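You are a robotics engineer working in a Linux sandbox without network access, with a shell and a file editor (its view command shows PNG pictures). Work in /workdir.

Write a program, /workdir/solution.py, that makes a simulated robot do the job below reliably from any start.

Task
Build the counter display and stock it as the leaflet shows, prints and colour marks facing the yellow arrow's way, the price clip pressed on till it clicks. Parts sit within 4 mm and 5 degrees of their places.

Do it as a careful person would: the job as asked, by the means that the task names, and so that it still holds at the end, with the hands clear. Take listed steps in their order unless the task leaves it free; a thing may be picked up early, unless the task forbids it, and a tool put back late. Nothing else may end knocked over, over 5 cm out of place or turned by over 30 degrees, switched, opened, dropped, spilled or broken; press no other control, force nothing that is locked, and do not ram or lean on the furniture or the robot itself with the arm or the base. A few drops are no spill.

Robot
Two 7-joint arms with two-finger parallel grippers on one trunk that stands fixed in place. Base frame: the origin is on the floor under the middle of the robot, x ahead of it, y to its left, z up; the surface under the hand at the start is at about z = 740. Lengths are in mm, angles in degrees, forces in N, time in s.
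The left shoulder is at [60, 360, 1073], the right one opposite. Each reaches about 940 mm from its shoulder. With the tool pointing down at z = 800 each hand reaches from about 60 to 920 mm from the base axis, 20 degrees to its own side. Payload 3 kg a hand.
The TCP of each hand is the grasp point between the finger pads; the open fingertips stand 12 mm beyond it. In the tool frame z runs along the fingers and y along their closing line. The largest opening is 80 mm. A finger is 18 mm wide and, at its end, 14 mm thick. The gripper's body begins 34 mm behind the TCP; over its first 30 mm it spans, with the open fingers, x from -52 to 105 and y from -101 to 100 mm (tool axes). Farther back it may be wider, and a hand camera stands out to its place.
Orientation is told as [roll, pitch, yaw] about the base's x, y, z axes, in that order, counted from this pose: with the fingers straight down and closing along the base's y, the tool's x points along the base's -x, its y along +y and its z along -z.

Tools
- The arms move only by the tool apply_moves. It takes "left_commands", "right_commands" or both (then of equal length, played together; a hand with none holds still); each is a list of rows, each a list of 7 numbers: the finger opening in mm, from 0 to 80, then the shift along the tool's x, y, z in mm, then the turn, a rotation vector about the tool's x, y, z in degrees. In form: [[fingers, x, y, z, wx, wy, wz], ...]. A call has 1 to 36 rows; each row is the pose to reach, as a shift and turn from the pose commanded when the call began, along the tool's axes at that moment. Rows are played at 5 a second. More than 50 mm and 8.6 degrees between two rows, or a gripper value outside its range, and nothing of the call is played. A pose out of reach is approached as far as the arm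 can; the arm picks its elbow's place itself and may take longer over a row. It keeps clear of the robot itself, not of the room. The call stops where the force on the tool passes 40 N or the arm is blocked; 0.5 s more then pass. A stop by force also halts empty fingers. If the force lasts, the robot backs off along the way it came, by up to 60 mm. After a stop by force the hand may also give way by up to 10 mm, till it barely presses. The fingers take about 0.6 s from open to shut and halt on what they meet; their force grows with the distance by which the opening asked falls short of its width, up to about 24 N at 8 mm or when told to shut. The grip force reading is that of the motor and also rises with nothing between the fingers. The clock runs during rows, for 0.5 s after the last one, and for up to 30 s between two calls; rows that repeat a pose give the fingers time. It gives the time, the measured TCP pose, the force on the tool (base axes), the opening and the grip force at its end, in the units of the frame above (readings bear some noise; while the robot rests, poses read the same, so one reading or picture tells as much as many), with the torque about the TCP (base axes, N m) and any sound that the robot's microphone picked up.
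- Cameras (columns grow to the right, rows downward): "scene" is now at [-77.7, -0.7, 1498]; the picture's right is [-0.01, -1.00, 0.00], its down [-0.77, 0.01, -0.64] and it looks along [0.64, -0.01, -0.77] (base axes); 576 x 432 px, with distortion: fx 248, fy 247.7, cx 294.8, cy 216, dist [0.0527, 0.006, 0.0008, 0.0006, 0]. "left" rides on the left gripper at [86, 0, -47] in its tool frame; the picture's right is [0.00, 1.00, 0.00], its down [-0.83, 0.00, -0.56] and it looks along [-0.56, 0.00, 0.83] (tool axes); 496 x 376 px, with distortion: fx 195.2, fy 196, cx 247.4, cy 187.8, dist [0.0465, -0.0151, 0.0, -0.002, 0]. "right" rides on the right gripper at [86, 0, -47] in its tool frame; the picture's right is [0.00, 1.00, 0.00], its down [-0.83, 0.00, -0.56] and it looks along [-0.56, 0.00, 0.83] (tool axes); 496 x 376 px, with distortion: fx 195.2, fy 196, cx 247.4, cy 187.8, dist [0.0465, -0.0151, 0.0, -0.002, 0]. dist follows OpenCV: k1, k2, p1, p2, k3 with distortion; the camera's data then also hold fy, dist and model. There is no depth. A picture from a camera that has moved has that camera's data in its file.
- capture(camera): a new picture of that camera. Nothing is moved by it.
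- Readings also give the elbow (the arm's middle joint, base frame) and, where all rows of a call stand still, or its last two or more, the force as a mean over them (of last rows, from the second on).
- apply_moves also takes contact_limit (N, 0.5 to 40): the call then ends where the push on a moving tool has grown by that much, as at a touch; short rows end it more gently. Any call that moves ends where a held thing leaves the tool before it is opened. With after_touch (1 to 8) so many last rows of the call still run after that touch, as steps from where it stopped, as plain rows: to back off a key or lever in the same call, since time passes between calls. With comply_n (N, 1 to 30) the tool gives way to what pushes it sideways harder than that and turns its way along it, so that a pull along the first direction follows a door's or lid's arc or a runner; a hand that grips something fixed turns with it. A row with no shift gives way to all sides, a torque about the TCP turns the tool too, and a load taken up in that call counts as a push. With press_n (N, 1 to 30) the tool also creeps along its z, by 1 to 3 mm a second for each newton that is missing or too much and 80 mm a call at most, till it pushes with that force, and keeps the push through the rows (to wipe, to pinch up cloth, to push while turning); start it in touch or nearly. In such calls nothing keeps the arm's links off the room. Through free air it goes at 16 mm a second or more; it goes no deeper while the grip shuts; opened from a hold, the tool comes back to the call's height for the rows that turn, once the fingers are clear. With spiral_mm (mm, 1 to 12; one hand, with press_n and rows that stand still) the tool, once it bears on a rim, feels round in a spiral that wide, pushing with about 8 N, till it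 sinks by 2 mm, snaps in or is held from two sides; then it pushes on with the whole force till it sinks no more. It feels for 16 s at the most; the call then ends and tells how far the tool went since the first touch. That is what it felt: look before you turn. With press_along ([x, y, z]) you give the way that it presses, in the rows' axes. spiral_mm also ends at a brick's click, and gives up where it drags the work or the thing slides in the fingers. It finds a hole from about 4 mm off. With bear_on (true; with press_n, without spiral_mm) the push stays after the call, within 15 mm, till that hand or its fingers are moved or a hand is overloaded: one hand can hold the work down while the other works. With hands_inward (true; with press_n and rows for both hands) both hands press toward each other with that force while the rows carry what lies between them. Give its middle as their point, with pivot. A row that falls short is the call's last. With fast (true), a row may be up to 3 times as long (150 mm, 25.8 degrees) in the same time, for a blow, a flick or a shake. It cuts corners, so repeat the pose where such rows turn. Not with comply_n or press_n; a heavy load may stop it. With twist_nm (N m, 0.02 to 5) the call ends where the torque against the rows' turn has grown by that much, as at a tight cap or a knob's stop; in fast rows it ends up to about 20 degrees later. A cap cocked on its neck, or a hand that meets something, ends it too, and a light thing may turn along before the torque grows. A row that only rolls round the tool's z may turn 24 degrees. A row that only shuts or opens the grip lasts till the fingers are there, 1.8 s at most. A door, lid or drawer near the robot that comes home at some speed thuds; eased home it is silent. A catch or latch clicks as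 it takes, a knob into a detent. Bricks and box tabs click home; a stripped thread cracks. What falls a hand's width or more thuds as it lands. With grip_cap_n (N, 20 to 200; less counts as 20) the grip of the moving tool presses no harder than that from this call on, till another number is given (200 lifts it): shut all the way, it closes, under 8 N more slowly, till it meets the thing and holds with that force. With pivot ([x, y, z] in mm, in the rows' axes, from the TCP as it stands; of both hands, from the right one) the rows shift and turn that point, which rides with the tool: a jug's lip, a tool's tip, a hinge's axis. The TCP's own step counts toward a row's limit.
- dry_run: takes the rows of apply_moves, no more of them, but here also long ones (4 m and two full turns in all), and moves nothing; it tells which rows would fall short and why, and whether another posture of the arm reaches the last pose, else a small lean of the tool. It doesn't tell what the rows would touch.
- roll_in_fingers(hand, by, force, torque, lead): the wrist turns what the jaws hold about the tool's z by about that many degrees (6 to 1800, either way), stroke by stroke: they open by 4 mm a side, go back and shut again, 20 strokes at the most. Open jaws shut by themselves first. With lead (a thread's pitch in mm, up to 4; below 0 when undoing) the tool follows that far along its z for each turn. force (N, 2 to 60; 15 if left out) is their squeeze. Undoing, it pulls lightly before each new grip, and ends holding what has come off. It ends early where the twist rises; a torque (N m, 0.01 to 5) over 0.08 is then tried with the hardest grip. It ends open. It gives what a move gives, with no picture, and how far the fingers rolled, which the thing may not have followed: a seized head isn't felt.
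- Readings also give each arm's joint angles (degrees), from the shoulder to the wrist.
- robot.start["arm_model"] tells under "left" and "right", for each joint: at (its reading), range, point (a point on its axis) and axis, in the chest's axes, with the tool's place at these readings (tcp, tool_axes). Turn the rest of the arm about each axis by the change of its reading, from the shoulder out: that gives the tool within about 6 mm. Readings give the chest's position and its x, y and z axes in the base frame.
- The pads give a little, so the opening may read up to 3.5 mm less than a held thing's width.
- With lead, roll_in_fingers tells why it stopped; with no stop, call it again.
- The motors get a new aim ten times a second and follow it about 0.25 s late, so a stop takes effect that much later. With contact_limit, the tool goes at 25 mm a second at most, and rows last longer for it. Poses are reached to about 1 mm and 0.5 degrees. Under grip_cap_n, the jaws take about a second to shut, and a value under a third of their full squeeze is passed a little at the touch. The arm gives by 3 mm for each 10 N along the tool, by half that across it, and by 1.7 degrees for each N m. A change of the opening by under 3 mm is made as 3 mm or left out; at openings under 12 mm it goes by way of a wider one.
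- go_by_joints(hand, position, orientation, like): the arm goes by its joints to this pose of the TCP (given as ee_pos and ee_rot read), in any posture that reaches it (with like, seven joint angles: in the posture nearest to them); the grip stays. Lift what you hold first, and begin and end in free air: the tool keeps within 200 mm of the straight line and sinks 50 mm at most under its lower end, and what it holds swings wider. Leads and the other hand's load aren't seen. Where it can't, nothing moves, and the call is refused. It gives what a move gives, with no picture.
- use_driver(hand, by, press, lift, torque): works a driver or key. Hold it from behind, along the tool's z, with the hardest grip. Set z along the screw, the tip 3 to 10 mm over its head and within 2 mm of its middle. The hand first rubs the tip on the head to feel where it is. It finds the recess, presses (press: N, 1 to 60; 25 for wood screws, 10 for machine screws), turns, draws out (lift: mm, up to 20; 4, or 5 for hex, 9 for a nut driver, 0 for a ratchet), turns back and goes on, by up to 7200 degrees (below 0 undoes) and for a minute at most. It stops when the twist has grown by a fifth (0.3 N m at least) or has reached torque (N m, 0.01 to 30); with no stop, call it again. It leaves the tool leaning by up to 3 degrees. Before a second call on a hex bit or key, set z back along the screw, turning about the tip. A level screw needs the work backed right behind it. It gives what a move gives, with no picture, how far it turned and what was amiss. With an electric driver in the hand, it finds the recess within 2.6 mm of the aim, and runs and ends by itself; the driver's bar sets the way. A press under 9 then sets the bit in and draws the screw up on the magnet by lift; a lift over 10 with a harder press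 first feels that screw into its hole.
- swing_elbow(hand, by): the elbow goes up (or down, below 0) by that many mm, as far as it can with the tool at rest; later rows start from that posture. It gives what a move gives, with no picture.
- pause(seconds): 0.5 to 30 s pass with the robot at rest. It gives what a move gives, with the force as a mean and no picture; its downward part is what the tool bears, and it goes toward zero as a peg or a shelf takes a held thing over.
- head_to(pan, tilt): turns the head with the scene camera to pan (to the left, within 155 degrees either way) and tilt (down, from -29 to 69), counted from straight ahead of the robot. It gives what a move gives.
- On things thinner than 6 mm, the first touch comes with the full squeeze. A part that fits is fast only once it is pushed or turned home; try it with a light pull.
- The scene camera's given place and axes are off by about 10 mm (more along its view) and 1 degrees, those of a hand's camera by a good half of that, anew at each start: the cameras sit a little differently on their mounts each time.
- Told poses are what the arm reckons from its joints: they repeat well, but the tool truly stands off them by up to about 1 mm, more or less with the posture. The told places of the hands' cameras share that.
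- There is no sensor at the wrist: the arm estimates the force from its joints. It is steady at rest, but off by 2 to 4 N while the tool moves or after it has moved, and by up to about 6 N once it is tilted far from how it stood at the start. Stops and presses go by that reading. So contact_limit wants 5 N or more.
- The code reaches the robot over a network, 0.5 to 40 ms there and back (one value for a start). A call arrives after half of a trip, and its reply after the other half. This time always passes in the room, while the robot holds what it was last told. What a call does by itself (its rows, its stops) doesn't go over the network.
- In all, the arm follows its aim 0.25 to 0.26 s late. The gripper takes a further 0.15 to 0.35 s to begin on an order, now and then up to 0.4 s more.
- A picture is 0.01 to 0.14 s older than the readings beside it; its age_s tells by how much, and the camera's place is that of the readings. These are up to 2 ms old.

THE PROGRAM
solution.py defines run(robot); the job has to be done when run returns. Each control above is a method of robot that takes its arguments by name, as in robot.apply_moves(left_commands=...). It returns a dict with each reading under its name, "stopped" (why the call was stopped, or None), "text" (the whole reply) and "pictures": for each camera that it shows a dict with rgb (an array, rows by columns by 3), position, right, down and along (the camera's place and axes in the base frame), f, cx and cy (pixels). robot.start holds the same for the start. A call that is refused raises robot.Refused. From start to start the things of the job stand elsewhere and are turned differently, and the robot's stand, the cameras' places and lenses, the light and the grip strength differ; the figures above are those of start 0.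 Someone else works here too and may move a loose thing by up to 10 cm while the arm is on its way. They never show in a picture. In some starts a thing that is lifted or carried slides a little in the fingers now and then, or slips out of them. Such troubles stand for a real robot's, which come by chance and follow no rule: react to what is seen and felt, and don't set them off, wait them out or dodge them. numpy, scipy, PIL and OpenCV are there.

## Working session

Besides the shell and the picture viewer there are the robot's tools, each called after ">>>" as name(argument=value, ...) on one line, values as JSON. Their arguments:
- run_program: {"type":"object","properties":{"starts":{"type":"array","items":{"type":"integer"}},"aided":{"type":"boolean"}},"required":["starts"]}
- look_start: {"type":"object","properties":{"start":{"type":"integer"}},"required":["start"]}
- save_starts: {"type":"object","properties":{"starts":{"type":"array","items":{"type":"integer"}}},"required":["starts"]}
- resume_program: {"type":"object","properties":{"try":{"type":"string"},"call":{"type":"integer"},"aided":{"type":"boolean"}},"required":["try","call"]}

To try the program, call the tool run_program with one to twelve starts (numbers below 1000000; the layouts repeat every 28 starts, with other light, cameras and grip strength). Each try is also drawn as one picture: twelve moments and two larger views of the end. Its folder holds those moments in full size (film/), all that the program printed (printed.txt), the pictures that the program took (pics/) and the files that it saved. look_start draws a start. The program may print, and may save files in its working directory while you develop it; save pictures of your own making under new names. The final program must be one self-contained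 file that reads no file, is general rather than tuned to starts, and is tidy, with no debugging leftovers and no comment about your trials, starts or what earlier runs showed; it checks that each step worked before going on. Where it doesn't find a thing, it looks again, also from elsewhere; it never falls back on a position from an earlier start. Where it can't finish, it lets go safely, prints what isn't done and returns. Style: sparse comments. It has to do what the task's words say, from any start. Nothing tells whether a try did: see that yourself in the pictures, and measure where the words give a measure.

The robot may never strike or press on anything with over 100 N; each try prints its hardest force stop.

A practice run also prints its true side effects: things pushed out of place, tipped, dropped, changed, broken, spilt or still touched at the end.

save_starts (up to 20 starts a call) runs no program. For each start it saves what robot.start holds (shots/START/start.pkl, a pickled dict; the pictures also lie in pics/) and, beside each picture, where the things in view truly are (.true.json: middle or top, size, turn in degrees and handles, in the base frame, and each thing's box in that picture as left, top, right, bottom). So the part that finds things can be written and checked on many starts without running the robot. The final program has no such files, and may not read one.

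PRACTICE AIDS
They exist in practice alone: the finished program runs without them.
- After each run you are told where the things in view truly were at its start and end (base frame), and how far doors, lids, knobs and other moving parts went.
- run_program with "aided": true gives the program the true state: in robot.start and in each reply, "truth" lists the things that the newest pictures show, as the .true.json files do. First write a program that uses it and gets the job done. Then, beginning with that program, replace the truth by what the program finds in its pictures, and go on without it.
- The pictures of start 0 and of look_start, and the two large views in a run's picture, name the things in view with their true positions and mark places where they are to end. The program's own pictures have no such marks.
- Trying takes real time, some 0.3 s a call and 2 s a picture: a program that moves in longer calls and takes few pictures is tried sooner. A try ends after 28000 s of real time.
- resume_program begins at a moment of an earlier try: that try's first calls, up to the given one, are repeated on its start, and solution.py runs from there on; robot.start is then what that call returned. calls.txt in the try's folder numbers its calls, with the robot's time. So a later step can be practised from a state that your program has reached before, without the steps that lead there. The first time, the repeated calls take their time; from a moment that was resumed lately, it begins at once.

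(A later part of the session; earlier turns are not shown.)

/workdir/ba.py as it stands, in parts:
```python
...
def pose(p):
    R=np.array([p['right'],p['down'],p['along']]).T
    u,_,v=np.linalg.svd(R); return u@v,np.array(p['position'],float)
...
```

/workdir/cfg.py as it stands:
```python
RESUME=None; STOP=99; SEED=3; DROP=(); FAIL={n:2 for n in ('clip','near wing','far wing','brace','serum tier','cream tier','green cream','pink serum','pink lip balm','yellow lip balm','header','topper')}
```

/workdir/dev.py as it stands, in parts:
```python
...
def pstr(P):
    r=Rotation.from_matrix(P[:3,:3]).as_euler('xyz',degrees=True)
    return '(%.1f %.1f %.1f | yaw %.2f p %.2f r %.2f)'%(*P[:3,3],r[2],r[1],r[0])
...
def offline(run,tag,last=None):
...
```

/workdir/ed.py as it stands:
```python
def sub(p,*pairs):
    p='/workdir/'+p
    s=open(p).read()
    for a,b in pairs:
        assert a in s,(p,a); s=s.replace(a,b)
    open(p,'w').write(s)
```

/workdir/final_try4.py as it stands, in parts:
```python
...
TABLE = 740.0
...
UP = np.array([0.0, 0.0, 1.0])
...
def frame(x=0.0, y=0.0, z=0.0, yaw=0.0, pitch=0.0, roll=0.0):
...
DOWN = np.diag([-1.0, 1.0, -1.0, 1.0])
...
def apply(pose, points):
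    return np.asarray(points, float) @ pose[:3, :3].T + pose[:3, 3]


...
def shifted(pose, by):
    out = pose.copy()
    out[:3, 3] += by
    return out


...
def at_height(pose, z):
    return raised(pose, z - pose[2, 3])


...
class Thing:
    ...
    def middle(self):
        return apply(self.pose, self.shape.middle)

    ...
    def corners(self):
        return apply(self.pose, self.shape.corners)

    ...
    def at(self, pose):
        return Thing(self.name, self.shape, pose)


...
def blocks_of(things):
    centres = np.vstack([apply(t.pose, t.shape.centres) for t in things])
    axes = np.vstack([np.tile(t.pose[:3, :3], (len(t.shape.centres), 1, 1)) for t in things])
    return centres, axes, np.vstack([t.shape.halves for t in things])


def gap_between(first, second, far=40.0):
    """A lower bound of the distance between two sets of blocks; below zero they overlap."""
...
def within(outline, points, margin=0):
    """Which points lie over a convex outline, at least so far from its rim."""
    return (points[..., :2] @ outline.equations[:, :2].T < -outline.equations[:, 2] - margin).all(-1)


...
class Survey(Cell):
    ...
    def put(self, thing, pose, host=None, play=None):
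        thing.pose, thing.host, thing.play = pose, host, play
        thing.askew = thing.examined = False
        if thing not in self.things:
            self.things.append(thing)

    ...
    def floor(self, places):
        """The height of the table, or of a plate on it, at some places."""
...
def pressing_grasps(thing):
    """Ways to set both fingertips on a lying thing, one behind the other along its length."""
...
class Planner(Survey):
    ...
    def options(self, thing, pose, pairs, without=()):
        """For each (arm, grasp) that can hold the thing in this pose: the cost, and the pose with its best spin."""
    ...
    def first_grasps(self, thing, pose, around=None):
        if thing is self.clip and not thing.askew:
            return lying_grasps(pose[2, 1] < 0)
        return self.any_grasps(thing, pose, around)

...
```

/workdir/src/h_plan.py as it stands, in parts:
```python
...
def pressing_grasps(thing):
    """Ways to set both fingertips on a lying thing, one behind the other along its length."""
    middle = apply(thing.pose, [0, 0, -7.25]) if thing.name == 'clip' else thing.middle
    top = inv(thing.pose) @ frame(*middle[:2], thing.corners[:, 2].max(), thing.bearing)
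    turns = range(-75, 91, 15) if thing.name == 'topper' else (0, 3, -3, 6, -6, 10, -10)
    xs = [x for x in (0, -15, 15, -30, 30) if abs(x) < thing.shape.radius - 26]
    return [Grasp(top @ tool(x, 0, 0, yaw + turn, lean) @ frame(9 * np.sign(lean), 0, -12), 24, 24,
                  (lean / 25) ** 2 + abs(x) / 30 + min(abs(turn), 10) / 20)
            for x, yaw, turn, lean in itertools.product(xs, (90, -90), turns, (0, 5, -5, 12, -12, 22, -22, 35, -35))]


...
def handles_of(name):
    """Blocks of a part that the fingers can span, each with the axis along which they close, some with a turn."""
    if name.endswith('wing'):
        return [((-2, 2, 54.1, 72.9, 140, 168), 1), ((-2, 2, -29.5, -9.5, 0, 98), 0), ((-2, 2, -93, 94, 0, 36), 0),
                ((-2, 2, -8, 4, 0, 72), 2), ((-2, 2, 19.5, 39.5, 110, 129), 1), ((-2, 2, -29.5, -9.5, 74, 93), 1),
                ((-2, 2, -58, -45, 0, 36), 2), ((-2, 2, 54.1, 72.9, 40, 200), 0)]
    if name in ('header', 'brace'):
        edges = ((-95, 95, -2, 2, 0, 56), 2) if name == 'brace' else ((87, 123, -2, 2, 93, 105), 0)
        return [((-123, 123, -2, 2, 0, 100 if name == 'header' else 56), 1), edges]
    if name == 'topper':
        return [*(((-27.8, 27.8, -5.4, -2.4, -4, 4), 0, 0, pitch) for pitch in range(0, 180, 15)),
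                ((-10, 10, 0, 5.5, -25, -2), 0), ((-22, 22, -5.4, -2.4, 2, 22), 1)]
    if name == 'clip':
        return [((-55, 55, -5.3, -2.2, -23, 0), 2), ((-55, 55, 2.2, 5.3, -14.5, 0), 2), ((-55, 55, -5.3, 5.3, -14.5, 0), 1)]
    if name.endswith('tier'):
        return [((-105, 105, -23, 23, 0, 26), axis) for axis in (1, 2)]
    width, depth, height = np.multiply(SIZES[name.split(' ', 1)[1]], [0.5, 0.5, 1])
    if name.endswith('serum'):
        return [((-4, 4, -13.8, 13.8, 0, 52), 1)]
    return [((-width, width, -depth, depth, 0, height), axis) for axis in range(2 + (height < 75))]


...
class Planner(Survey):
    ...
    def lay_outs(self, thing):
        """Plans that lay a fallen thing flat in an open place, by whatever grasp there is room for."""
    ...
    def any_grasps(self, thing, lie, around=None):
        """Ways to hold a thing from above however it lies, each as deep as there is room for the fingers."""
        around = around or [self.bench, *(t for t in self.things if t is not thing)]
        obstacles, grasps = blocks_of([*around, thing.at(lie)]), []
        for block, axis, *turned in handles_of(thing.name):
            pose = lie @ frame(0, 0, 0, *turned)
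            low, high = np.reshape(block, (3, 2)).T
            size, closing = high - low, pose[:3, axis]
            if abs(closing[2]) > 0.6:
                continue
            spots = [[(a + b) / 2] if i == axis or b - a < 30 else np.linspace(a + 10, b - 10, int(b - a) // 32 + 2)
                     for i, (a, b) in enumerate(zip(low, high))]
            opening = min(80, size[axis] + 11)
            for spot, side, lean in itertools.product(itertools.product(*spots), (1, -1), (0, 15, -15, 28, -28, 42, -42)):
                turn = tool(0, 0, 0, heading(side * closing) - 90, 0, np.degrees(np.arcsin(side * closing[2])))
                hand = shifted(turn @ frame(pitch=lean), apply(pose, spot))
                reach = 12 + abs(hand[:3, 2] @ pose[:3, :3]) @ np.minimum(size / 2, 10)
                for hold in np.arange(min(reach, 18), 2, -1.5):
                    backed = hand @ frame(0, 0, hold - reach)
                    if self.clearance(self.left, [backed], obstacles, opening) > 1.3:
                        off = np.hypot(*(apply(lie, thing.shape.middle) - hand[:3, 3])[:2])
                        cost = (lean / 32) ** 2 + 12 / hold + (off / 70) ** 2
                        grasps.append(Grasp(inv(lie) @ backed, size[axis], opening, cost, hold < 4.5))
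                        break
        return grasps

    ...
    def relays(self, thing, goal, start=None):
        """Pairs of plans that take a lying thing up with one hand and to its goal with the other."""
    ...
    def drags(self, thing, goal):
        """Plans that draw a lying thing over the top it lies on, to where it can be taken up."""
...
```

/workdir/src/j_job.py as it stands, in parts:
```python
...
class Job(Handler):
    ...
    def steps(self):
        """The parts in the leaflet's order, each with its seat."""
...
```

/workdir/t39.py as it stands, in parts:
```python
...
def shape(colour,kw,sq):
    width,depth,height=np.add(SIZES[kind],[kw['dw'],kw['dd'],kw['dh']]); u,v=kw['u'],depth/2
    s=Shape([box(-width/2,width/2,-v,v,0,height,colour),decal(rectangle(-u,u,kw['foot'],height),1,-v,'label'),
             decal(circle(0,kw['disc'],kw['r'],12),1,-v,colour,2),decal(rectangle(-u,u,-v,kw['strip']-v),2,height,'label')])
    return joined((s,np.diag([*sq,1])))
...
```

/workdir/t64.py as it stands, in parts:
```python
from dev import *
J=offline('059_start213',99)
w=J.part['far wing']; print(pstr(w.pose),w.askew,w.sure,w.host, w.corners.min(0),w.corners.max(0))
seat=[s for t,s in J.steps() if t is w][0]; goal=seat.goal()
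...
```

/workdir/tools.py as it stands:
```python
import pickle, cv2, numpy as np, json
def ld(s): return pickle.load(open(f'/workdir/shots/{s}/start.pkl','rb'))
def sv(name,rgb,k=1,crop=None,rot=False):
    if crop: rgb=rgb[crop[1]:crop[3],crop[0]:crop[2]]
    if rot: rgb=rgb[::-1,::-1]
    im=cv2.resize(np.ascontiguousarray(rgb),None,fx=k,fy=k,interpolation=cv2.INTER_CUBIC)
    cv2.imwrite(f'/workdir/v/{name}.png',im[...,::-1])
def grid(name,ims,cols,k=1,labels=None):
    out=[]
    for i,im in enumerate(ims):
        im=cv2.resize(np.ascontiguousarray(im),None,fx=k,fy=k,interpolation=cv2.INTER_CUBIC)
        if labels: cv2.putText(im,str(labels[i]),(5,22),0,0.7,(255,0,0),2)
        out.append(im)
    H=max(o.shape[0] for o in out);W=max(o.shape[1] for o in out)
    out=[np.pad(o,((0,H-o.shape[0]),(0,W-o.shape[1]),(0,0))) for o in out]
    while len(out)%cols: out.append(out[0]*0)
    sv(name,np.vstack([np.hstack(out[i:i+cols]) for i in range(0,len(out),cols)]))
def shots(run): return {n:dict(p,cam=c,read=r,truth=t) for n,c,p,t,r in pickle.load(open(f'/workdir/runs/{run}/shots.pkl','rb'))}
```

```bash
cd /workdir && cat xd.py; cat src/f_cell.py | sed -n 116,262p
```

```text
_lift=Job.lift; _rng=np.random.default_rng(SEED); _dropped=set()
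def _lift2(J,arm):
    _lift(J,arm); t=arm.held
    if t.name in _dropped or not any(t.name.endswith(d) for d in DROP): return
    _dropped.add(t.name); seat=dict(J.steps())[t]
    try: way=next(J.routes(arm,arm.aim,raised(seat.goal(),seat.depth+HOVER)@inv(arm.grip),J.around(arm),load=(t,arm.grip)))
    except StopIteration: way=[raised(arm.aim,100)]
    P=arm.steps([arm.aim,*way],15,8); k=min(len(P)-1,int(_rng.uniform(5,13))); J.move(arm,*P[:k+1],rest=0)
    log('  DROP',t.name,pstr(t.pose)); J.fingers(arm,min(80,arm.width+8)); J.fingers(arm,0); J.check_grip()
Job.lift=_lift2
def run(robot):
    J=Job(Spy(robot).fill() if RESUME else Spy(robot))
    if RESUME: load_state(J,'/workdir/runs/%s/state_%d.pkl'%RESUME); J.robot.n+=2
    else: J.survey()
    for i,(thing,seat) in enumerate(J.steps()):
        if RESUME and i<RESUME[1]: continue
        if i>STOP: break
        save_state(J,i); log('== step',i,thing.name,'call',J.robot.n)
        try: J.install(thing,seat)
        except Exception as e:
            log('FAIL',repr(e),' < '.join('%s:%d'%(f.name,f.lineno) for f in traceback.extract_tb(e.__traceback__)[::-1])); save_state(J,100+i)
            if i in(1,2,4,5,6,16) or any(a.held for a in J.arms): break
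    def routes(self, arm, start, goal, obstacles, opening=None, load=None):
        """Free ways between two poses: straight, or up, across and down, or else grown at random from both ends."""
        def free(need, *poses):
            return self.clearance(arm, poses, obstacles, opening, load, need) >= need

        def passable(*way):
            postures = (arm.posture(pose)[0] for pose in arm.steps([way[0], *way], 70, 35))
            return free(14, *way) and all(joints is not None and self.elbow_room(arm, joints) > 5 for joints in postures)

        def rises(end, need, lowest):
            ups = (arm.eased(at_height(end, height)) for height in np.arange(lowest, 1290, 18))
            return itertools.takewhile(lambda up: free(min(3, need), end, up), ups)

        first, last = (self.clearance(arm, [end], obstacles, opening, load) - 0.6 for end in (start, goal))
        need = min(14, first, last)
        if (need > 7 or apart(start, goal)[0] < 25) and free(need, start, goal):
            yield [goal]
        lowest = max(start[2, 3], goal[2, 3]) + 5
        for up, over in zip(rises(start, first, lowest), rises(goal, last, lowest)):
            middle = arm.steps([up, over], np.linalg.norm((up - over)[:3, 3]) / 1.9 + 1, 400)[0]
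            out = (middle[:3, 3] - arm.shoulder) * [1, 1, 0]
            for way in ([up, over], [up, shifted(middle, out * (480 / np.linalg.norm(out) - 1)), over]):
                if passable(*way):
                    yield [*way, goal]
        random = np.random.default_rng(0)
        trees = [[[end]] + [[end, up] for up in rises(end, need, end[2, 3] + 20)]
                 for end, need in ((start, first), (goal, last))]
        for side in (0, 1) * 120:
            way = trees[side][random.integers(len(trees[side]))]
            pose = tool(*random.normal(way[-1][:3, 3], (110, 110, 50)),
                        *random.normal(arm.angles(way[-1]) * [1, 0.6, 0.3], (35, 10, 0)))
            if pose[0, 3] > 280 and passable(way[-1], pose):
                trees[side].append([*way, pose])
                mate = min(trees[1 - side], key=lambda other: np.dot(apart(other[-1], pose), (1, 2)))
                if passable(pose, mate[-1]):
                    yield [*way, pose, *mate[::-1]][::1 - 2 * side][1:]

    def go(self, arm, goal, **options):
        """Takes a hand, with what it holds, to a pose by a free way. Gives whether it got there."""
        load = arm.held and (arm.held, arm.grip)
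        for way in itertools.islice(self.routes(arm, arm.aim, goal, self.around(arm), load=load), 4):
            if self.in_reach(arm, way):
                stopped = self.move(arm, *way, **options)
                if stopped and stopped != 'fell short':
                    raise Trouble(f'the {arm.name} hand was stopped on its way: {stopped}')
                return not stopped
        return False

    def travel(self, arm, goal, **options):
        """Goes to a pose; if need be the other hand gives way, the elbow rises, or the hand sets out from elsewhere."""
        self.make_room(arm, [goal])
        if self.go(arm, goal, **options):
            return
        afresh = self.work_free if arm.held else self.park
        for remedy, which in ((self.park, self.other(arm)), (self.raise_elbow, arm), (afresh, arm)):
            remedy(which)
            if self.go(arm, goal, **options):
                return
        raise Trouble(f'there is no free way for the {arm.name} hand')

    def work_free(self, arm):
        """Takes a hand that is hemmed in or wedged up and outward, by whatever small moves it can make."""
        other, load = self.other(arm), arm.held and (arm.held, arm.grip)
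        around = self.obstacles(arm.held, other.held), blocks_of(self.body(other))
        random = np.random.default_rng(0)

        def gaps(*poses):
            return np.minimum([self.clearance(arm, poses, obstacles, load=load) for obstacles in around], 25)

        def worth(pose):
            return 2 * gaps(pose).sum() + min(pose[2, 3], 1190) + 0.4 * pose[1, 3] * arm.side

        for _ in range(20):
            here, needs = arm.aim, np.minimum(gaps(arm.aim) - 1, 10)
            log('  WORK FREE',arm.name,here[:3,3],arm.angles(here),gaps(here),arm.joints)
            if here[2, 3] > 1150 and needs.min() == 10:
                return
            poses = [tool(*random.normal(here[:3, 3], 30), *random.normal(arm.angles(here) * [1, 0.9, 0.9], (15, 8, 3)))
                     for _ in range(80)]
            step = next((pose for pose in sorted(poses, key=worth, reverse=True)
                         if (gaps(here, pose) > needs).all() and self.in_reach(arm, [pose])), None)
            if step is None:
                return
            self.move(arm, step, rest=0, contact_limit=10)

    def swing_out(self, arm):
        """Takes a hand with its load up and round to its own side."""
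        about = frame(*arm.shoulder[:2])
        turn = frame(yaw=35 * arm.side - heading(arm.aim[:3, 3] - arm.shoulder))
        self.travel(arm, arm.eased(about @ turn @ inv(about) @ at_height(arm.aim, 1100)))

    def raise_elbow(self, arm):
        try:
            self.note(self.robot.swing_elbow(hand=arm.name, by=200))
        except self.robot.Refused:
            pass

    def gap_to_other(self, arm, poses):
        """How near a hand, its load and its forearm come to the other arm in these poses."""
        mine = [arm.hand(pose, 80) for pose in poses] + [arm.held.at(pose @ arm.grip) for pose in poses if arm.held]
        mine += [arm.forearm(joints) for joints, _ in map(arm.posture, poses) if joints is not None]
        return gap_between(blocks_of(mine), blocks_of(self.body(self.other(arm))))

    def make_room(self, arm, poses):
        if self.gap_to_other(arm, poses) < 18:
            self.park(self.other(arm))

    def park(self, arm, first=True):
        """Takes an empty hand out of the way, if need be after the other, and straightens its arm's posture."""
        goal = tool(430, 570 * arm.side, 1140)
        if arm.held:
            return
        if apart(arm.aim, goal)[0] > 10 and not self.go(arm, goal):
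            if first:
                self.park(self.other(arm), False)
            if not (first and self.go(arm, goal)):
                self.work_free(arm)
                self.go(arm, goal)
        clear = not self.other(arm).held or self.gap_to_other(arm, [arm.aim, goal]) > 35
        if clear and arm.pose[2, 3] > 1100 and (arm.wound > 35 or apart(arm.aim, goal)[0] > 10):
            try:
                self.note(self.robot.go_by_joints(hand=arm.name, position=goal[:3, 3].tolist(), orientation=[0, 0, 0],
                                                  like=arm.posture(goal)[0].tolist()))
                arm.aim, arm.moves = arm.pose, 0
            except self.robot.Refused:
                pass

    def picture(self, arm):
        picture = self.robot.capture(camera=arm.name)['pictures'][arm.name]
        other = self.other(arm)
        arm.settle(camera_pose(picture) @ inv(arm.camera))
        return View(picture, arm.name, arm.mount, [arm.hand(), other.hand(), other.forearm(other.joints)], self.table)

    def viewpoints(self, arm, points, distance, azimuth=None, dip=55, either=False, extra=(), keep_off=()):
        """Free hand poses that show these points, the best first. Extra things count as being there."""
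        target = (points.min(0) + points.max(0)) / 2
        extra = list(extra)
        there = [t for t in self.things if t.name not in [e.name for e in extra]] + extra
        obstacles = blocks_of([self.bench, *there, *keep_off])
        options = []
        for turn, down, far in itertools.product(range(0, 360, 15), (20, 30, 42, 55, 68, 80), (1.0, 1.2, 1.45, 1.75, 2.1)):
            off = 0 if azimuth is None else abs(wrap(turn - azimuth))
            off = min(off, 180 - off) if either else off
            options.append(((off / 45) ** 2 + ((down - dip) / 30) ** 2 + 2.5 * (far - 1), turn, down, far))
        found = []
        for cost, turn, down, far in sorted(options):
            if len(found) > 5 and cost > found[2][0]:
```

```bash
cd /workdir && python - <<'E'
from ed import sub
sub('src/h_plan.py',("for hold in np.arange(min(reach, 18), 2, -1.5):","for hold in (*np.arange(min(reach, 18), 3, -1.5), 2.4):"))
E
cat > t65.py <<'E'
from dev import *
J=offline('059_start213',99)
w=J.part['far wing']
seats=dict(J.steps())
print([ (t.name,t.middle.round()) for t in J.things if t.name in('base','rack','tray','near wing')])
def tryit(w,goal):
    g=J.any_grasps(w,w.pose); t=time.time(); R=J.relays(w,goal)
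    print(w.name,pstr(w.pose),len(g),'relays',len(R),'%.1fs'%(time.time()-t), R and ('%.1f'%R[0][0].cost,R[0][0].arm.name,pstr(R[0][0].grasp.pose),R[0][0].grasp.width,pstr(R[0][1].grasp.pose@DOWN)))
tryit(w,seats[w].goal())
J.put(w,seats[w].goal(),J.base,seats[w].play)
rng=np.random.default_rng(0)
for name in('far wing','brace','header'):
    t=J.part[name]; keep=t.pose,t.host; goal=seats[t].goal()
    rests=[r for r in t.rests if abs(r[2,2])<.1 and t.at(r).corners[:,2].max()<8] if hasattr(t,'rests') else None
    for k in range(6):
        rest=frame(0,0,2,pitch=90*(-1)**k) if 'wing' in name else frame(0,0,2,roll=90*(-1)**k)
        rest=shifted(rest,-apply(rest,t.shape.middle)*[1,1,0])
        t.pose=frame(*((480,620) if k<3 else (790,100)),TABLE,rng.uniform(0,360))@rest; t.host=None
        tryit(t,goal)
    t.pose,t.host=keep
E
python t65.py
```

```text
[('tray', array([ 500., -249.,  750.])), ('base', array([517.,  37., 758.])), ('rack', array([481., 301., 759.])), ('near wing', array([526., 148., 844.]))]
far wing (425.9 546.4 742.0 | yaw 0.00 p -90.00 r -76.68) 0 relays 0 0.2s []
far wing (544.9 696.1 742.0 | yaw 0.00 p 90.00 r 130.69) 3 relays 0 0.4s []
far wing (468.0 719.3 742.0 | yaw 0.00 p -90.00 r 97.12) 4 relays 8 0.5s ('10.7', 'left', '(11.6 63.5 154.0 | yaw 0.00 p 90.00 r 180.00)', np.float64(18.800000000000004), '(0.0 63.5 187.0 | yaw -90.00 p 0.00 r 0.00)')
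far wing (383.4 594.2 742.0 | yaw 0.00 p 90.00 r -14.75) 0 relays 0 0.2s []
far wing (889.5 110.0 742.0 | yaw 0.00 p -90.00 r 5.95) 5 relays 8 0.5s ('12.0', 'left', '(13.6 63.5 150.3 | yaw 180.00 p 75.00 r -0.00)', np.float64(18.800000000000004), '(0.0 63.5 187.0 | yaw -90.00 p 0.00 r 0.00)')
far wing (750.9 192.0 742.0 | yaw 0.00 p 90.00 r 67.22) 7 relays 0 0.3s []
far wing (875.1 47.5 742.0 | yaw 0.00 p -90.00 r -31.41) 9 relays 8 0.5s ('14.0', 'left', '(13.6 63.5 150.3 | yaw 180.00 p 75.00 r -0.00)', np.float64(18.800000000000004), '(0.0 63.5 187.0 | yaw -90.00 p 0.00 r 0.00)')
brace (497.4 598.1 742.0 | yaw -141.61 p 0.00 r 90.00) 2 relays 19 1.6s ('14.0', 'left', '(88.7 13.6 28.0 | yaw -15.00 p 0.00 r 90.00)', np.int64(56), '(0.0 0.0 42.0 | yaw 180.00 p 15.00 r 0.00)')
brace (452.2 623.6 742.0 | yaw -97.38 p 0.00 r -90.00) 5 relays 10 1.2s ('10.4', 'left', '(60.3 -13.6 28.0 | yaw 15.00 p -0.00 r -90.00)', np.int64(56), '(0.0 0.0 42.0 | yaw 180.00 p 15.00 r 0.00)')
brace (487.6 593.0 742.0 | yaw -164.30 p 0.00 r 90.00) 2 relays 19 1.6s ('13.8', 'left', '(88.7 13.6 28.0 | yaw -15.00 p 0.00 r 90.00)', np.int64(56), '(0.0 0.0 42.0 | yaw 180.00 p 15.00 r 0.00)')
brace (778.9 74.3 742.0 | yaw -23.37 p 0.00 r -90.00) 49 relays 11 1.9s ('16.7', 'left', '(-53.0 -13.6 28.0 | yaw -165.00 p 0.00 r 90.00)', np.int64(56), '(55.0 0.0 48.0 | yaw 180.00 p 0.00 r 0.00)')
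brace (815.6 111.3 742.0 | yaw -66.29 p 0.00 r 90.00) 60 relays 8 2.0s ('14.3', 'left', '(-92.5 14.2 28.0 | yaw -152.00 p 0.00 r -90.00)', np.int64(56), '(-20.0 0.0 42.0 | yaw 180.00 p 0.00 r 0.00)')
brace (790.5 72.0 742.0 | yaw 0.99 p 0.00 r -90.00) 51 relays 13 2.1s ('16.6', 'left', '(-53.0 -13.6 28.0 | yaw -165.00 p 0.00 r 90.00)', np.int64(56), '(55.0 0.0 48.0 | yaw 180.00 p 0.00 r 0.00)')
header (519.0 651.2 742.0 | yaw -51.33 p 0.00 r 90.00) 0 relays 0 0.1s []
header (490.5 571.1 742.0 | yaw 12.09 p -0.00 r -90.00) 0 relays 0 0.1s []
header (529.6 613.6 742.0 | yaw -97.32 p -0.00 r 90.00) 0 relays 0 0.1s []
header (834.6 77.5 742.0 | yaw 63.24 p 0.00 r -90.00) 0 relays 0 0.1s []
header (827.9 132.6 742.0 | yaw -49.26 p 0.00 r 90.00) 0 relays 0 0.1s []
header (777.1 148.3 742.0 | yaw -165.07 p 0.00 r -90.00) 0 relays 0 0.1s []
```

```bash
cd /workdir && grep -n "def hand_shape" -A22 src/*.py | cut -d- -f3- | cut -c1-150; grep -n "def gap_between" -A30 src/*.py | cut -d- -f3- | cut -c1-150; grep -n "bench" src/*.py | cut -c1-170 | head -20
```

```text
src/b_models.py:151:def hand_shape(opening):
    """A hand with its wrist and camera, in the tool's frame."""
    parts, blocks = palm_shape().prisms[:6], PALM[:]
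    y = opening / 2
    for s in (-1, 1):
        parts += [box(-9, 9, s * y, s * (y + 14), -7, 12, 'hand'),
                  Prism([(s * (y + a), z) for a, z in ((6, -7), (15, -7), (27, -34), (12, -34))], 0, -11, 11, 'hand')]
        blocks += [(-9, 9, s * y, s * (y + 14), -5, 12), (-10, 10, s * y, s * (y + 17), -13, -5),
                   (-11, 11, s * (y + 5), s * (y + 22), -23, -13), (-11, 11, s * (y + 5), s * (y + 27), -34, -23)]
    return Shape(parts, blocks)
src/a_geom.py:252:def gap_between(first, second, far=40.0):
    """A lower bound of the distance between two sets of blocks; below zero they overlap."""
    (ca, ra, ha), (cb, rb, hb) = first, second
    ea, eb = (abs(ra) @ ha[..., None])[..., 0], (abs(rb) @ hb[..., None])[..., 0]
    i, j = np.nonzero((abs(ca[:, None] - cb) - ea[:, None] - eb).max(2) < far)
    if not len(i):
        return far
    a, b = ra[i].transpose(0, 2, 1), rb[j].transpose(0, 2, 1)
    axes = np.concatenate([a, b, np.cross(a[:, :, None], b[:, None]).reshape(-1, 9, 3)], 1)
    length = np.linalg.norm(axes, axis=2)
    gaps = (abs(axes @ (ca[i] - cb[j])[..., None]) - abs(axes @ ra[i]) @ ha[i][..., None]
            - abs(axes @ rb[j]) @ hb[j][..., None])[..., 0]
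    return min(far, np.where(length > 0.05, gaps / np.maximum(length, 0.05), -1e3).max(1).min())
src/b_models.py:122:def bench_shape():
src/f_cell.py:27:        self.bench = Thing('bench', bench_shape(), frame(edge, -200, TABLE))
src/f_cell.py:89:        return blocks_of([self.bench] + [t for t in self.things if t not in without])
src/f_cell.py:95:        return blocks_of([self.bench, *things, *self.body(other)])
src/f_cell.py:254:        obstacles = blocks_of([self.bench, *there, *keep_off])
src/g_survey.py:223:        self.bench.pose = frame(*self.tray.pose[:2, 3] - [228, 0], TABLE)
src/h_plan.py:251:        around = around or [self.bench, *(t for t in self.things if t is not thing)]
src/h_plan.py:303:        level = self.bench.at(at_height(self.bench.pose, self.floor(thing.middle[None, :2])[0]))
```

```bash
cd /workdir && sed -n 115,135p src/b_models.py; sed -n 1,60p src/f_cell.py; grep -n "def wing_shape" -A16 src/b_models.py;  grep -n "def header_shape" -A16 src/b_models.py
```

```text
    return Shape([box(-w, w, front, back, -PLATE, 0, 'plate'), box(-u, u, near, far, 0, h, 'wood')])


def leaflet_shape():
    return Shape([box(-211.7, 211.7, 0, 3, 0, 304, 'paper')], [(-215, 215, -2.5, 160, -10, 307)])


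def bench_shape():
    """The table top, its bin, the shelves and the wall, from the table's near edge before the tray."""
    return Shape([box(-90, 1300, -1000, 1400, -80, 0, 'table'), box(170, 620, 860, 1250, 0, 110, 'white'),
                  box(520, 1300, -1000, 1400, 615, 1200, 'white'), box(780, 1300, -1000, 1400, 0, 615, 'white')])


def joined(*parts):
    """One shape of several, each given with its pose."""
    return Shape([prism.moved(pose) for shape, pose in parts for prism in shape.prisms])


@functools.cache
def forearm_shape():
    """From the elbow to the wrist's middle, with the bracket on its inner side."""


# ---------------------------------------------------------------- moving about

class Trouble(Exception):
    """A step can't go on as planned."""


class Moved(Exception):
    """A thing is not where it was thought to be."""

    def __init__(self, thing, how):
        super().__init__(f'the {thing.name} {how}')
        self.thing = thing


class Cell:
    """The robot, the things known to be around it, and ways of moving among them."""

    def __init__(self, robot):
        self.robot = robot
        self.left, self.right = self.arms = [Arm(name, robot.start) for name in ('left', 'right')]
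        self.things = []
        self.sounds = []
        self.table = ConvexHull(rectangle(200, 1000, -750, 750))
        edge = max(600, *(arm.pose[0, 3] for arm in self.arms)) - 410
        self.bench = Thing('bench', bench_shape(), frame(edge, -200, TABLE))

    def other(self, arm):
        return self.right if arm is self.left else self.left

    def note(self, reply):
        self.sounds += [line for line in reply['text'].split('\n') if line.startswith('heard')]
        for arm in self.arms:
            arm.read(reply)
        return reply['stopped']

    def rows(self, arm, poses):
        rows, last = [], np.zeros(3)
        for pose in poses:
            row = untwist(inv(arm.aim) @ pose)
            around = row[3:] * (1 - 360 / max(np.linalg.norm(row[3:]), 1e-6))
            last = min(row[3:], around, key=lambda turn: np.linalg.norm(turn - last))
            rows.append([float(v) for v in (arm.asked, *row[:3], *last)])
        return {f'{arm.name}_commands': rows}

    def move(self, arm, *poses, step=45.0, rest=1, bearing=False, **options):
        """Goes straight from pose to pose. Gives why it stopped, if it did."""
        way = []
        for start, end in zip([arm.aim, *poses], poses):
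            way += arm.steps([start, end], step, 8.0) + [end] * rest
        while way:
            count = sum(1 for _ in itertools.takewhile(lambda pose: apart(arm.aim, pose)[1] < 150, way[:36]))
            part, way = way[:count], way[count:]
            stopped = self.note(self.robot.apply_moves(**self.rows(arm, part), **options))
            shift, turn = apart(part[-1], arm.pose)
            if not stopped and not bearing and (shift > 4 or turn > 2.5):
                stopped = 'fell short'
            # The pose commanded is not told, so it is tracked, and in free air drawn toward the pose measured.
            if stopped:
26:def wing_shape(front=-93.1, back=93.9, post=54.1, behind=72.9, top=200.0, ledge=89.0, slot=2.7, low=170.0,
27-               deep=64.0, tab=10.0, rise=26.0, step=24.5):
28-    outlines = [rectangle(post, behind, 0, low), rectangle(post, 63.5 - slot, low, top),
29-                rectangle(63.5 + slot, behind, low, top), rectangle(behind, back, 0, deep),
30-                rectangle(behind, 82.5 - slot, deep, ledge), rectangle(82.5 + slot, back, deep, ledge)]
31-    for y, z in STEPS.values():
32-        outlines += [rectangle(front if z < 40 else y - step, post if z > 100 else y + 49 - step, 0, z),
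33-                     [(y - tab, z), (y + tab, z), (y + tab, z + rise - 5), (y + tab - 2.5, z + rise),
34-                      (y - tab + 2.5, z + rise), (y - tab, z + rise - 5)]]
35-    return Shape([Prism(o, 0, -2, 2, 'teal', 'flute') for o in outlines])
36-
37-
38-def slotted(height, slot, material, w=123.0, gap=2.4):
39-    outlines = [rectangle(-w, w, slot, height), rectangle(gap - SIDE, SIDE - gap, 0, slot),
40-                rectangle(-w, -SIDE - gap, 0, slot), rectangle(SIDE + gap, w, 0, slot)]
41-    return [Prism(o, 1, -2, 2, material, 'flute') for o in outlines]
42-
48:def header_shape(top=100.0, slot=24.0, w=123.0, notch=92.0, left=63.0, right=87.0, bar=30.0, low=6.0, high=24.0):
49-    parts = slotted(notch, slot, 'card', w)
50-    parts += [Prism(rectangle(a, b, notch, top), 1, -2, 2, 'card', 'flute') for a, b in ((-w, left), (right, w))]
51-    parts += [decal(rectangle(x - bar, x + bar, low, high), 1, -2, colour) for colour, x in POCKETS.items()]
52-    return Shape(parts)
53-
54-
55-def topper_shape(r=27.6, face=-5.4, thick=3.0, back=5.5, w=10.0, roof=-2.0, under=-7.0, foot=-25.0, lip=3.0):
56-    return Shape([Prism(circle(0, 0, r, 32), 1, face, face + thick, 'red'),
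57-                  box(-w, w, face + thick, back, under, roof, 'red'), box(-w, w, back - lip, back, foot, under, 'red'),
58-                  decal(rectangle(-18, 18, -10, 10), 1, face, 'letters')],
59-                 [(-r, r, face, face + thick, -14, 14), (-14, 14, face, face + thick, -r, r),
60-                  (-21, 21, face, face + thick, -21, 21), (-w, w, face, back, foot, roof)])
61-
62-
63-def clip_shape(w=55.0, face=-5.3, back=5.3, plate=3.1, lip=3.1, roof=3.0, drop=23.5, short=14.5):
64-    return Shape([box(-w, w, face, face + plate, -drop, 0, 'clip'), box(-w, w, face + plate, back - lip, -roof, 0, 'clip'),
```

```bash
cd /workdir && grep -n "def bearing" -B2 -A6 src/*.py | cut -d- -f3- | cut -c1-150; python - <<'E'
from ed import sub
sub('src/h_plan.py',("((87, 123, -2, 2, 93, 105), 0)","((87, 123, -2, 2, 96, 110), 0)"),
("""    middle = apply(thing.pose, [0, 0, -7.25]) if thing.name == 'clip' else thing.middle
""","""    middle = apply(thing.pose, {'clip': [0, 0, -7.25], 'wing': [0, 20, 45]}.get(thing.name[-4:], thing.shape.middle))
"""),
("turns = range(-75, 91, 15) if thing.name == 'topper' else (0, 3, -3, 6, -6, 10, -10)","turns = range(-75, 91, 15) if thing.card or thing.name == 'topper' else (0, 3, -3, 6, -6, 10, -10)"))
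E
grep -n "self.card" src/*.py | head -3
cat > t65.py <<'E'
from dev import *
J=offline('059_start213',99)
w=J.part['far wing']
seats=dict(J.steps())
def tryit(w,goal):
    g=J.any_grasps(w,w.pose); t=time.time(); R=J.relays(w,goal)
    print(w.name,pstr(w.pose),len(g),'relays',len(R),'%.1fs'%(time.time()-t), R and ('%.1f'%R[0][0].cost,R[0][0].arm.name,pstr(R[0][0].grasp.pose),int(R[0][0].grasp.width)))
    if not R:
        t=time.time(); D=J.drags(w,goal); print('    drags',len(D),'%.1fs'%(time.time()-t),D and (D[0].place-D[0].pick)[:3,3],'lay',len(J.lay_outs(w)))
tryit(w,seats[w].goal())
J.put(w,seats[w].goal(),J.base,seats[w].play)
rng=np.random.default_rng(0)
for name in('far wing','header'):
    t=J.part[name]; keep=t.pose,t.host; goal=seats[t].goal()
    for k in range(6):
        rest=frame(0,0,2,pitch=90*(-1)**k) if 'wing' in name else frame(0,0,2,roll=90*(-1)**k)
        rest=shifted(rest,-apply(rest,t.shape.middle)*[1,1,0])
        t.pose=frame(*((420,580) if k<2 else (790,200)),TABLE,rng.uniform(0,360))@rest; t.host=None
        tryit(t,goal)
    t.pose,t.host=keep
E
python t65.py
```

```text
    @property
src/g_survey.py:33:    def bearing(self):
        """The heading of its longest axis that lies about level."""
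        return heading(self.pose[:, np.argmax((self.shape.high - self.shape.low) * (abs(self.pose[2, :3]) < 0.7))])

    def resting(self, pose):
        return any(abs(pose[2, :3] - rest[2, :3]).max() < 0.1 for rest in self.rests)

src/g_survey.py:28:        self.card = name.endswith(('wing', 'brace', 'header'))
far wing (425.9 546.4 742.0 | yaw 0.00 p -90.00 r -76.68) 0 relays 0 0.2s []
    drags 0 1.5s [] lay 0
far wing (484.9 656.1 742.0 | yaw 0.00 p 90.00 r 130.69) 6 relays 8 0.5s ('10.7', 'left', '(-11.6 63.5 154.0 | yaw 0.00 p 90.00 r 0.00)', 18)
far wing (408.0 679.3 742.0 | yaw 0.00 p -90.00 r 97.12) 7 relays 8 0.6s ('11.3', 'left', '(13.6 63.5 150.3 | yaw -180.00 p 75.00 r 0.00)', 18)
far wing (693.4 174.2 742.0 | yaw 0.00 p 90.00 r -14.75) 9 relays 8 0.6s ('11.7', 'left', '(-11.6 63.5 154.0 | yaw 0.00 p 90.00 r 0.00)', 18)
far wing (889.5 210.0 742.0 | yaw 0.00 p -90.00 r 5.95) 7 relays 8 0.5s ('10.8', 'left', '(13.6 63.5 150.3 | yaw 180.00 p 75.00 r -0.00)', 18)
far wing (750.9 292.0 742.0 | yaw 0.00 p 90.00 r 67.22) 9 relays 12 0.8s ('15.6', 'left', '(-14.2 63.5 146.5 | yaw 180.00 p -62.00 r 0.00)', 18)
far wing (875.1 147.5 742.0 | yaw 0.00 p -90.00 r -31.41) 9 relays 8 0.6s ('11.4', 'left', '(11.6 63.5 154.0 | yaw 0.00 p 90.00 r 180.00)', 18)
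header (451.0 540.8 742.0 | yaw -141.61 p 0.00 r 90.00) 2 relays 8 1.3s ('15.2', 'left', '(105.0 11.6 103.0 | yaw 0.00 p -90.00 r 90.00)', 36)
header (370.4 586.4 742.0 | yaw -97.38 p 0.00 r -90.00) 2 relays 8 1.2s ('12.4', 'left', '(105.0 -11.6 103.0 | yaw 0.00 p 90.00 r -90.00)', 36)
header (803.5 151.9 742.0 | yaw -164.30 p 0.00 r 90.00) 0 relays 0 0.1s []
    drags 21 28.3s [ 32.1  125.97   0.  ] lay 0
header (770.2 154.1 742.0 | yaw -23.37 p 0.00 r -90.00) 2 relays 0 0.1s []
    drags 0 13.6s [] lay 0
header (835.8 220.1 742.0 | yaw -66.29 p 0.00 r 90.00) 2 relays 0 0.1s []
    drags 21 25.5s [10.96 99.4   0.  ] lay 0
header (790.9 150.0 742.0 | yaw 0.99 p 0.00 r -90.00) 2 relays 0 0.1s []
    drags 0 15.2s [] lay 0
```

```bash
cd /workdir && cat > t66.py <<'E'
from dev import *
J=offline('059_start213',99)
w=J.part['far wing']; goal=dict(J.steps())[w].goal()
print(J.bench.pose[:3,3])
pairs=J.pairs(w,pressing_grasps(w)); starts=J.options(w,w.pose,pairs); print(len(pairs),len(starts))
obstacles=J.obstacles(w)
level = J.bench.at(at_height(J.bench.pose, J.floor(w.middle[None, :2])[0]))
print('takes',len(J.first_grasps(w,w.pose,[level])))
E
python t66.py
```

```text
[ 267.2  -249.13  740.  ]
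2098 6
takes 0
```

```bash
cd /workdir && python - <<'E'
from ed import sub
sub('src/h_plan.py',("level = self.bench.at(at_height(self.bench.pose, self.floor(thing.middle[None, :2])[0]))","level = self.bench.at(frame(*thing.middle[:2] - [200, 0], self.floor(thing.middle[None, :2])[0]))"))
E
cat > t66.py <<'E'
from dev import *
J=offline('059_start213',99)
w=J.part['far wing']; goal=dict(J.steps())[w].goal()
t=time.time(); D=J.drags(w,goal); print(len(D),time.time()-t)
for d in D[:5]: print('%.1f'%d.cost,d.arm.name,(d.place-d.pick)[:3,3],pstr(d.pick@d.grasp.pose@DOWN))
E
python t66.py
```

```text
0 2.6533613204956055
```

```bash
cd /workdir && cat > t66.py <<'E'
from dev import *
J=offline('059_start213',99); self=J
thing=w=J.part['far wing']; goal=dict(J.steps())[w].goal()
obstacles = self.obstacles(thing)
level = self.bench.at(frame(*thing.middle[:2] - [200, 0], self.floor(thing.middle[None, :2])[0]))
pairs = self.pairs(thing, pressing_grasps(thing))
takes = self.pairs(thing, self.first_grasps(thing, thing.pose, [level])); print(len(takes))
starts = self.options(thing, thing.pose, pairs)
for n in starts: print(pairs[n][0].name,'%.1f'%starts[n][0],pstr(thing.pose@pairs[n][1].pose@DOWN))
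def gap(shift): return gap_between(blocks_of([thing.at(shifted(thing.pose, shift + 4 * UP))]), obstacles)
print(gap(0),thing.bearing)
for far in(40,80,120):
  for side,turn in itertools.product((0,180),(0,30,-30,60,-60,90)):
    way = frame(yaw=thing.bearing + side + turn); end = shifted(thing.pose, far * way[:3, 0])
    under = thing.middle + apply(way, [(0, 0, 0), (far + 20, 0, 0), (far, 15, 0), (far, -15, 0)])
    g=min(gap(d * way[:3, 0]) for d in range(far, 0, -8))
    if g<min(2,gap(0)-.5): continue
    print(far,round(thing.bearing + side + turn),np.ptp(self.floor(under[:, :2])),within(self.table, under).all(),'%.0f'%g,len(self.options(thing, shifted(thing.pose, (0.9 * far - 5) * way[:3, 0]), takes)),len(self.options(thing,end,{n:pairs[n] for n in starts})))
E
python t66.py
```

```text
18
left 3.2 (445.3 567.4 758.5 | yaw 28.32 p -22.00 r -0.00)
left 3.0 (444.7 568.2 758.5 | yaw 43.32 p -22.00 r -0.00)
left 3.2 (443.9 568.9 758.5 | yaw 58.32 p -22.00 r 0.00)
left 3.1 (443.0 569.3 758.5 | yaw 73.32 p -22.00 r 0.00)
left 2.9 (442.0 569.4 758.5 | yaw 88.32 p -22.00 r 0.00)
left 2.7 (441.0 569.3 758.5 | yaw 103.32 p -22.00 r 0.00)
-8.000000000000004 103.31685244212515
40 103 0.0 True -8 0 0
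40 133 0.0 True -8 0 0
40 73 0.0 True -8 0 0
40 163 0.0 True -8 0 2
40 43 0.0 True -8 0 0
40 193 0.0 True -8 0 2
40 283 0.0 True -8 0 5
40 313 0.0 True -8 0 5
40 253 0.0 True -8 0 4
40 343 0.0 True -8 0 4
40 223 0.0 True -8 0 3
40 373 0.0 True -8 0 0
80 103 0.0 True -8 0 0
80 133 0.0 True -8 0 3
80 73 0.0 True -8 0 0
80 163 0.0 True -8 0 1
80 43 0.0 True -8 0 0
80 193 0.0 True -8 0 2
80 283 0.0 True -8 0 4
80 313 0.0 True -8 0 5
80 253 0.0 True -8 0 1
80 343 0.0 True -8 0 4
80 223 0.0 True -8 0 1
80 373 0.0 True -8 0 0
120 103 0.0 True -8 0 0
120 133 0.0 True -8 0 2
120 73 0.0 True -8 0 0
120 163 0.0 False -8 0 1
120 43 0.0 True -8 0 0
120 193 0.0 False -8 0 0
120 283 0.0 True -8 0 0
120 313 0.0 True -8 0 4
120 253 0.0 True -8 0 1
120 343 0.0 True -8 0 4
120 223 0.0 False -8 0 0
120 373 0.0 True -8 0 0
```

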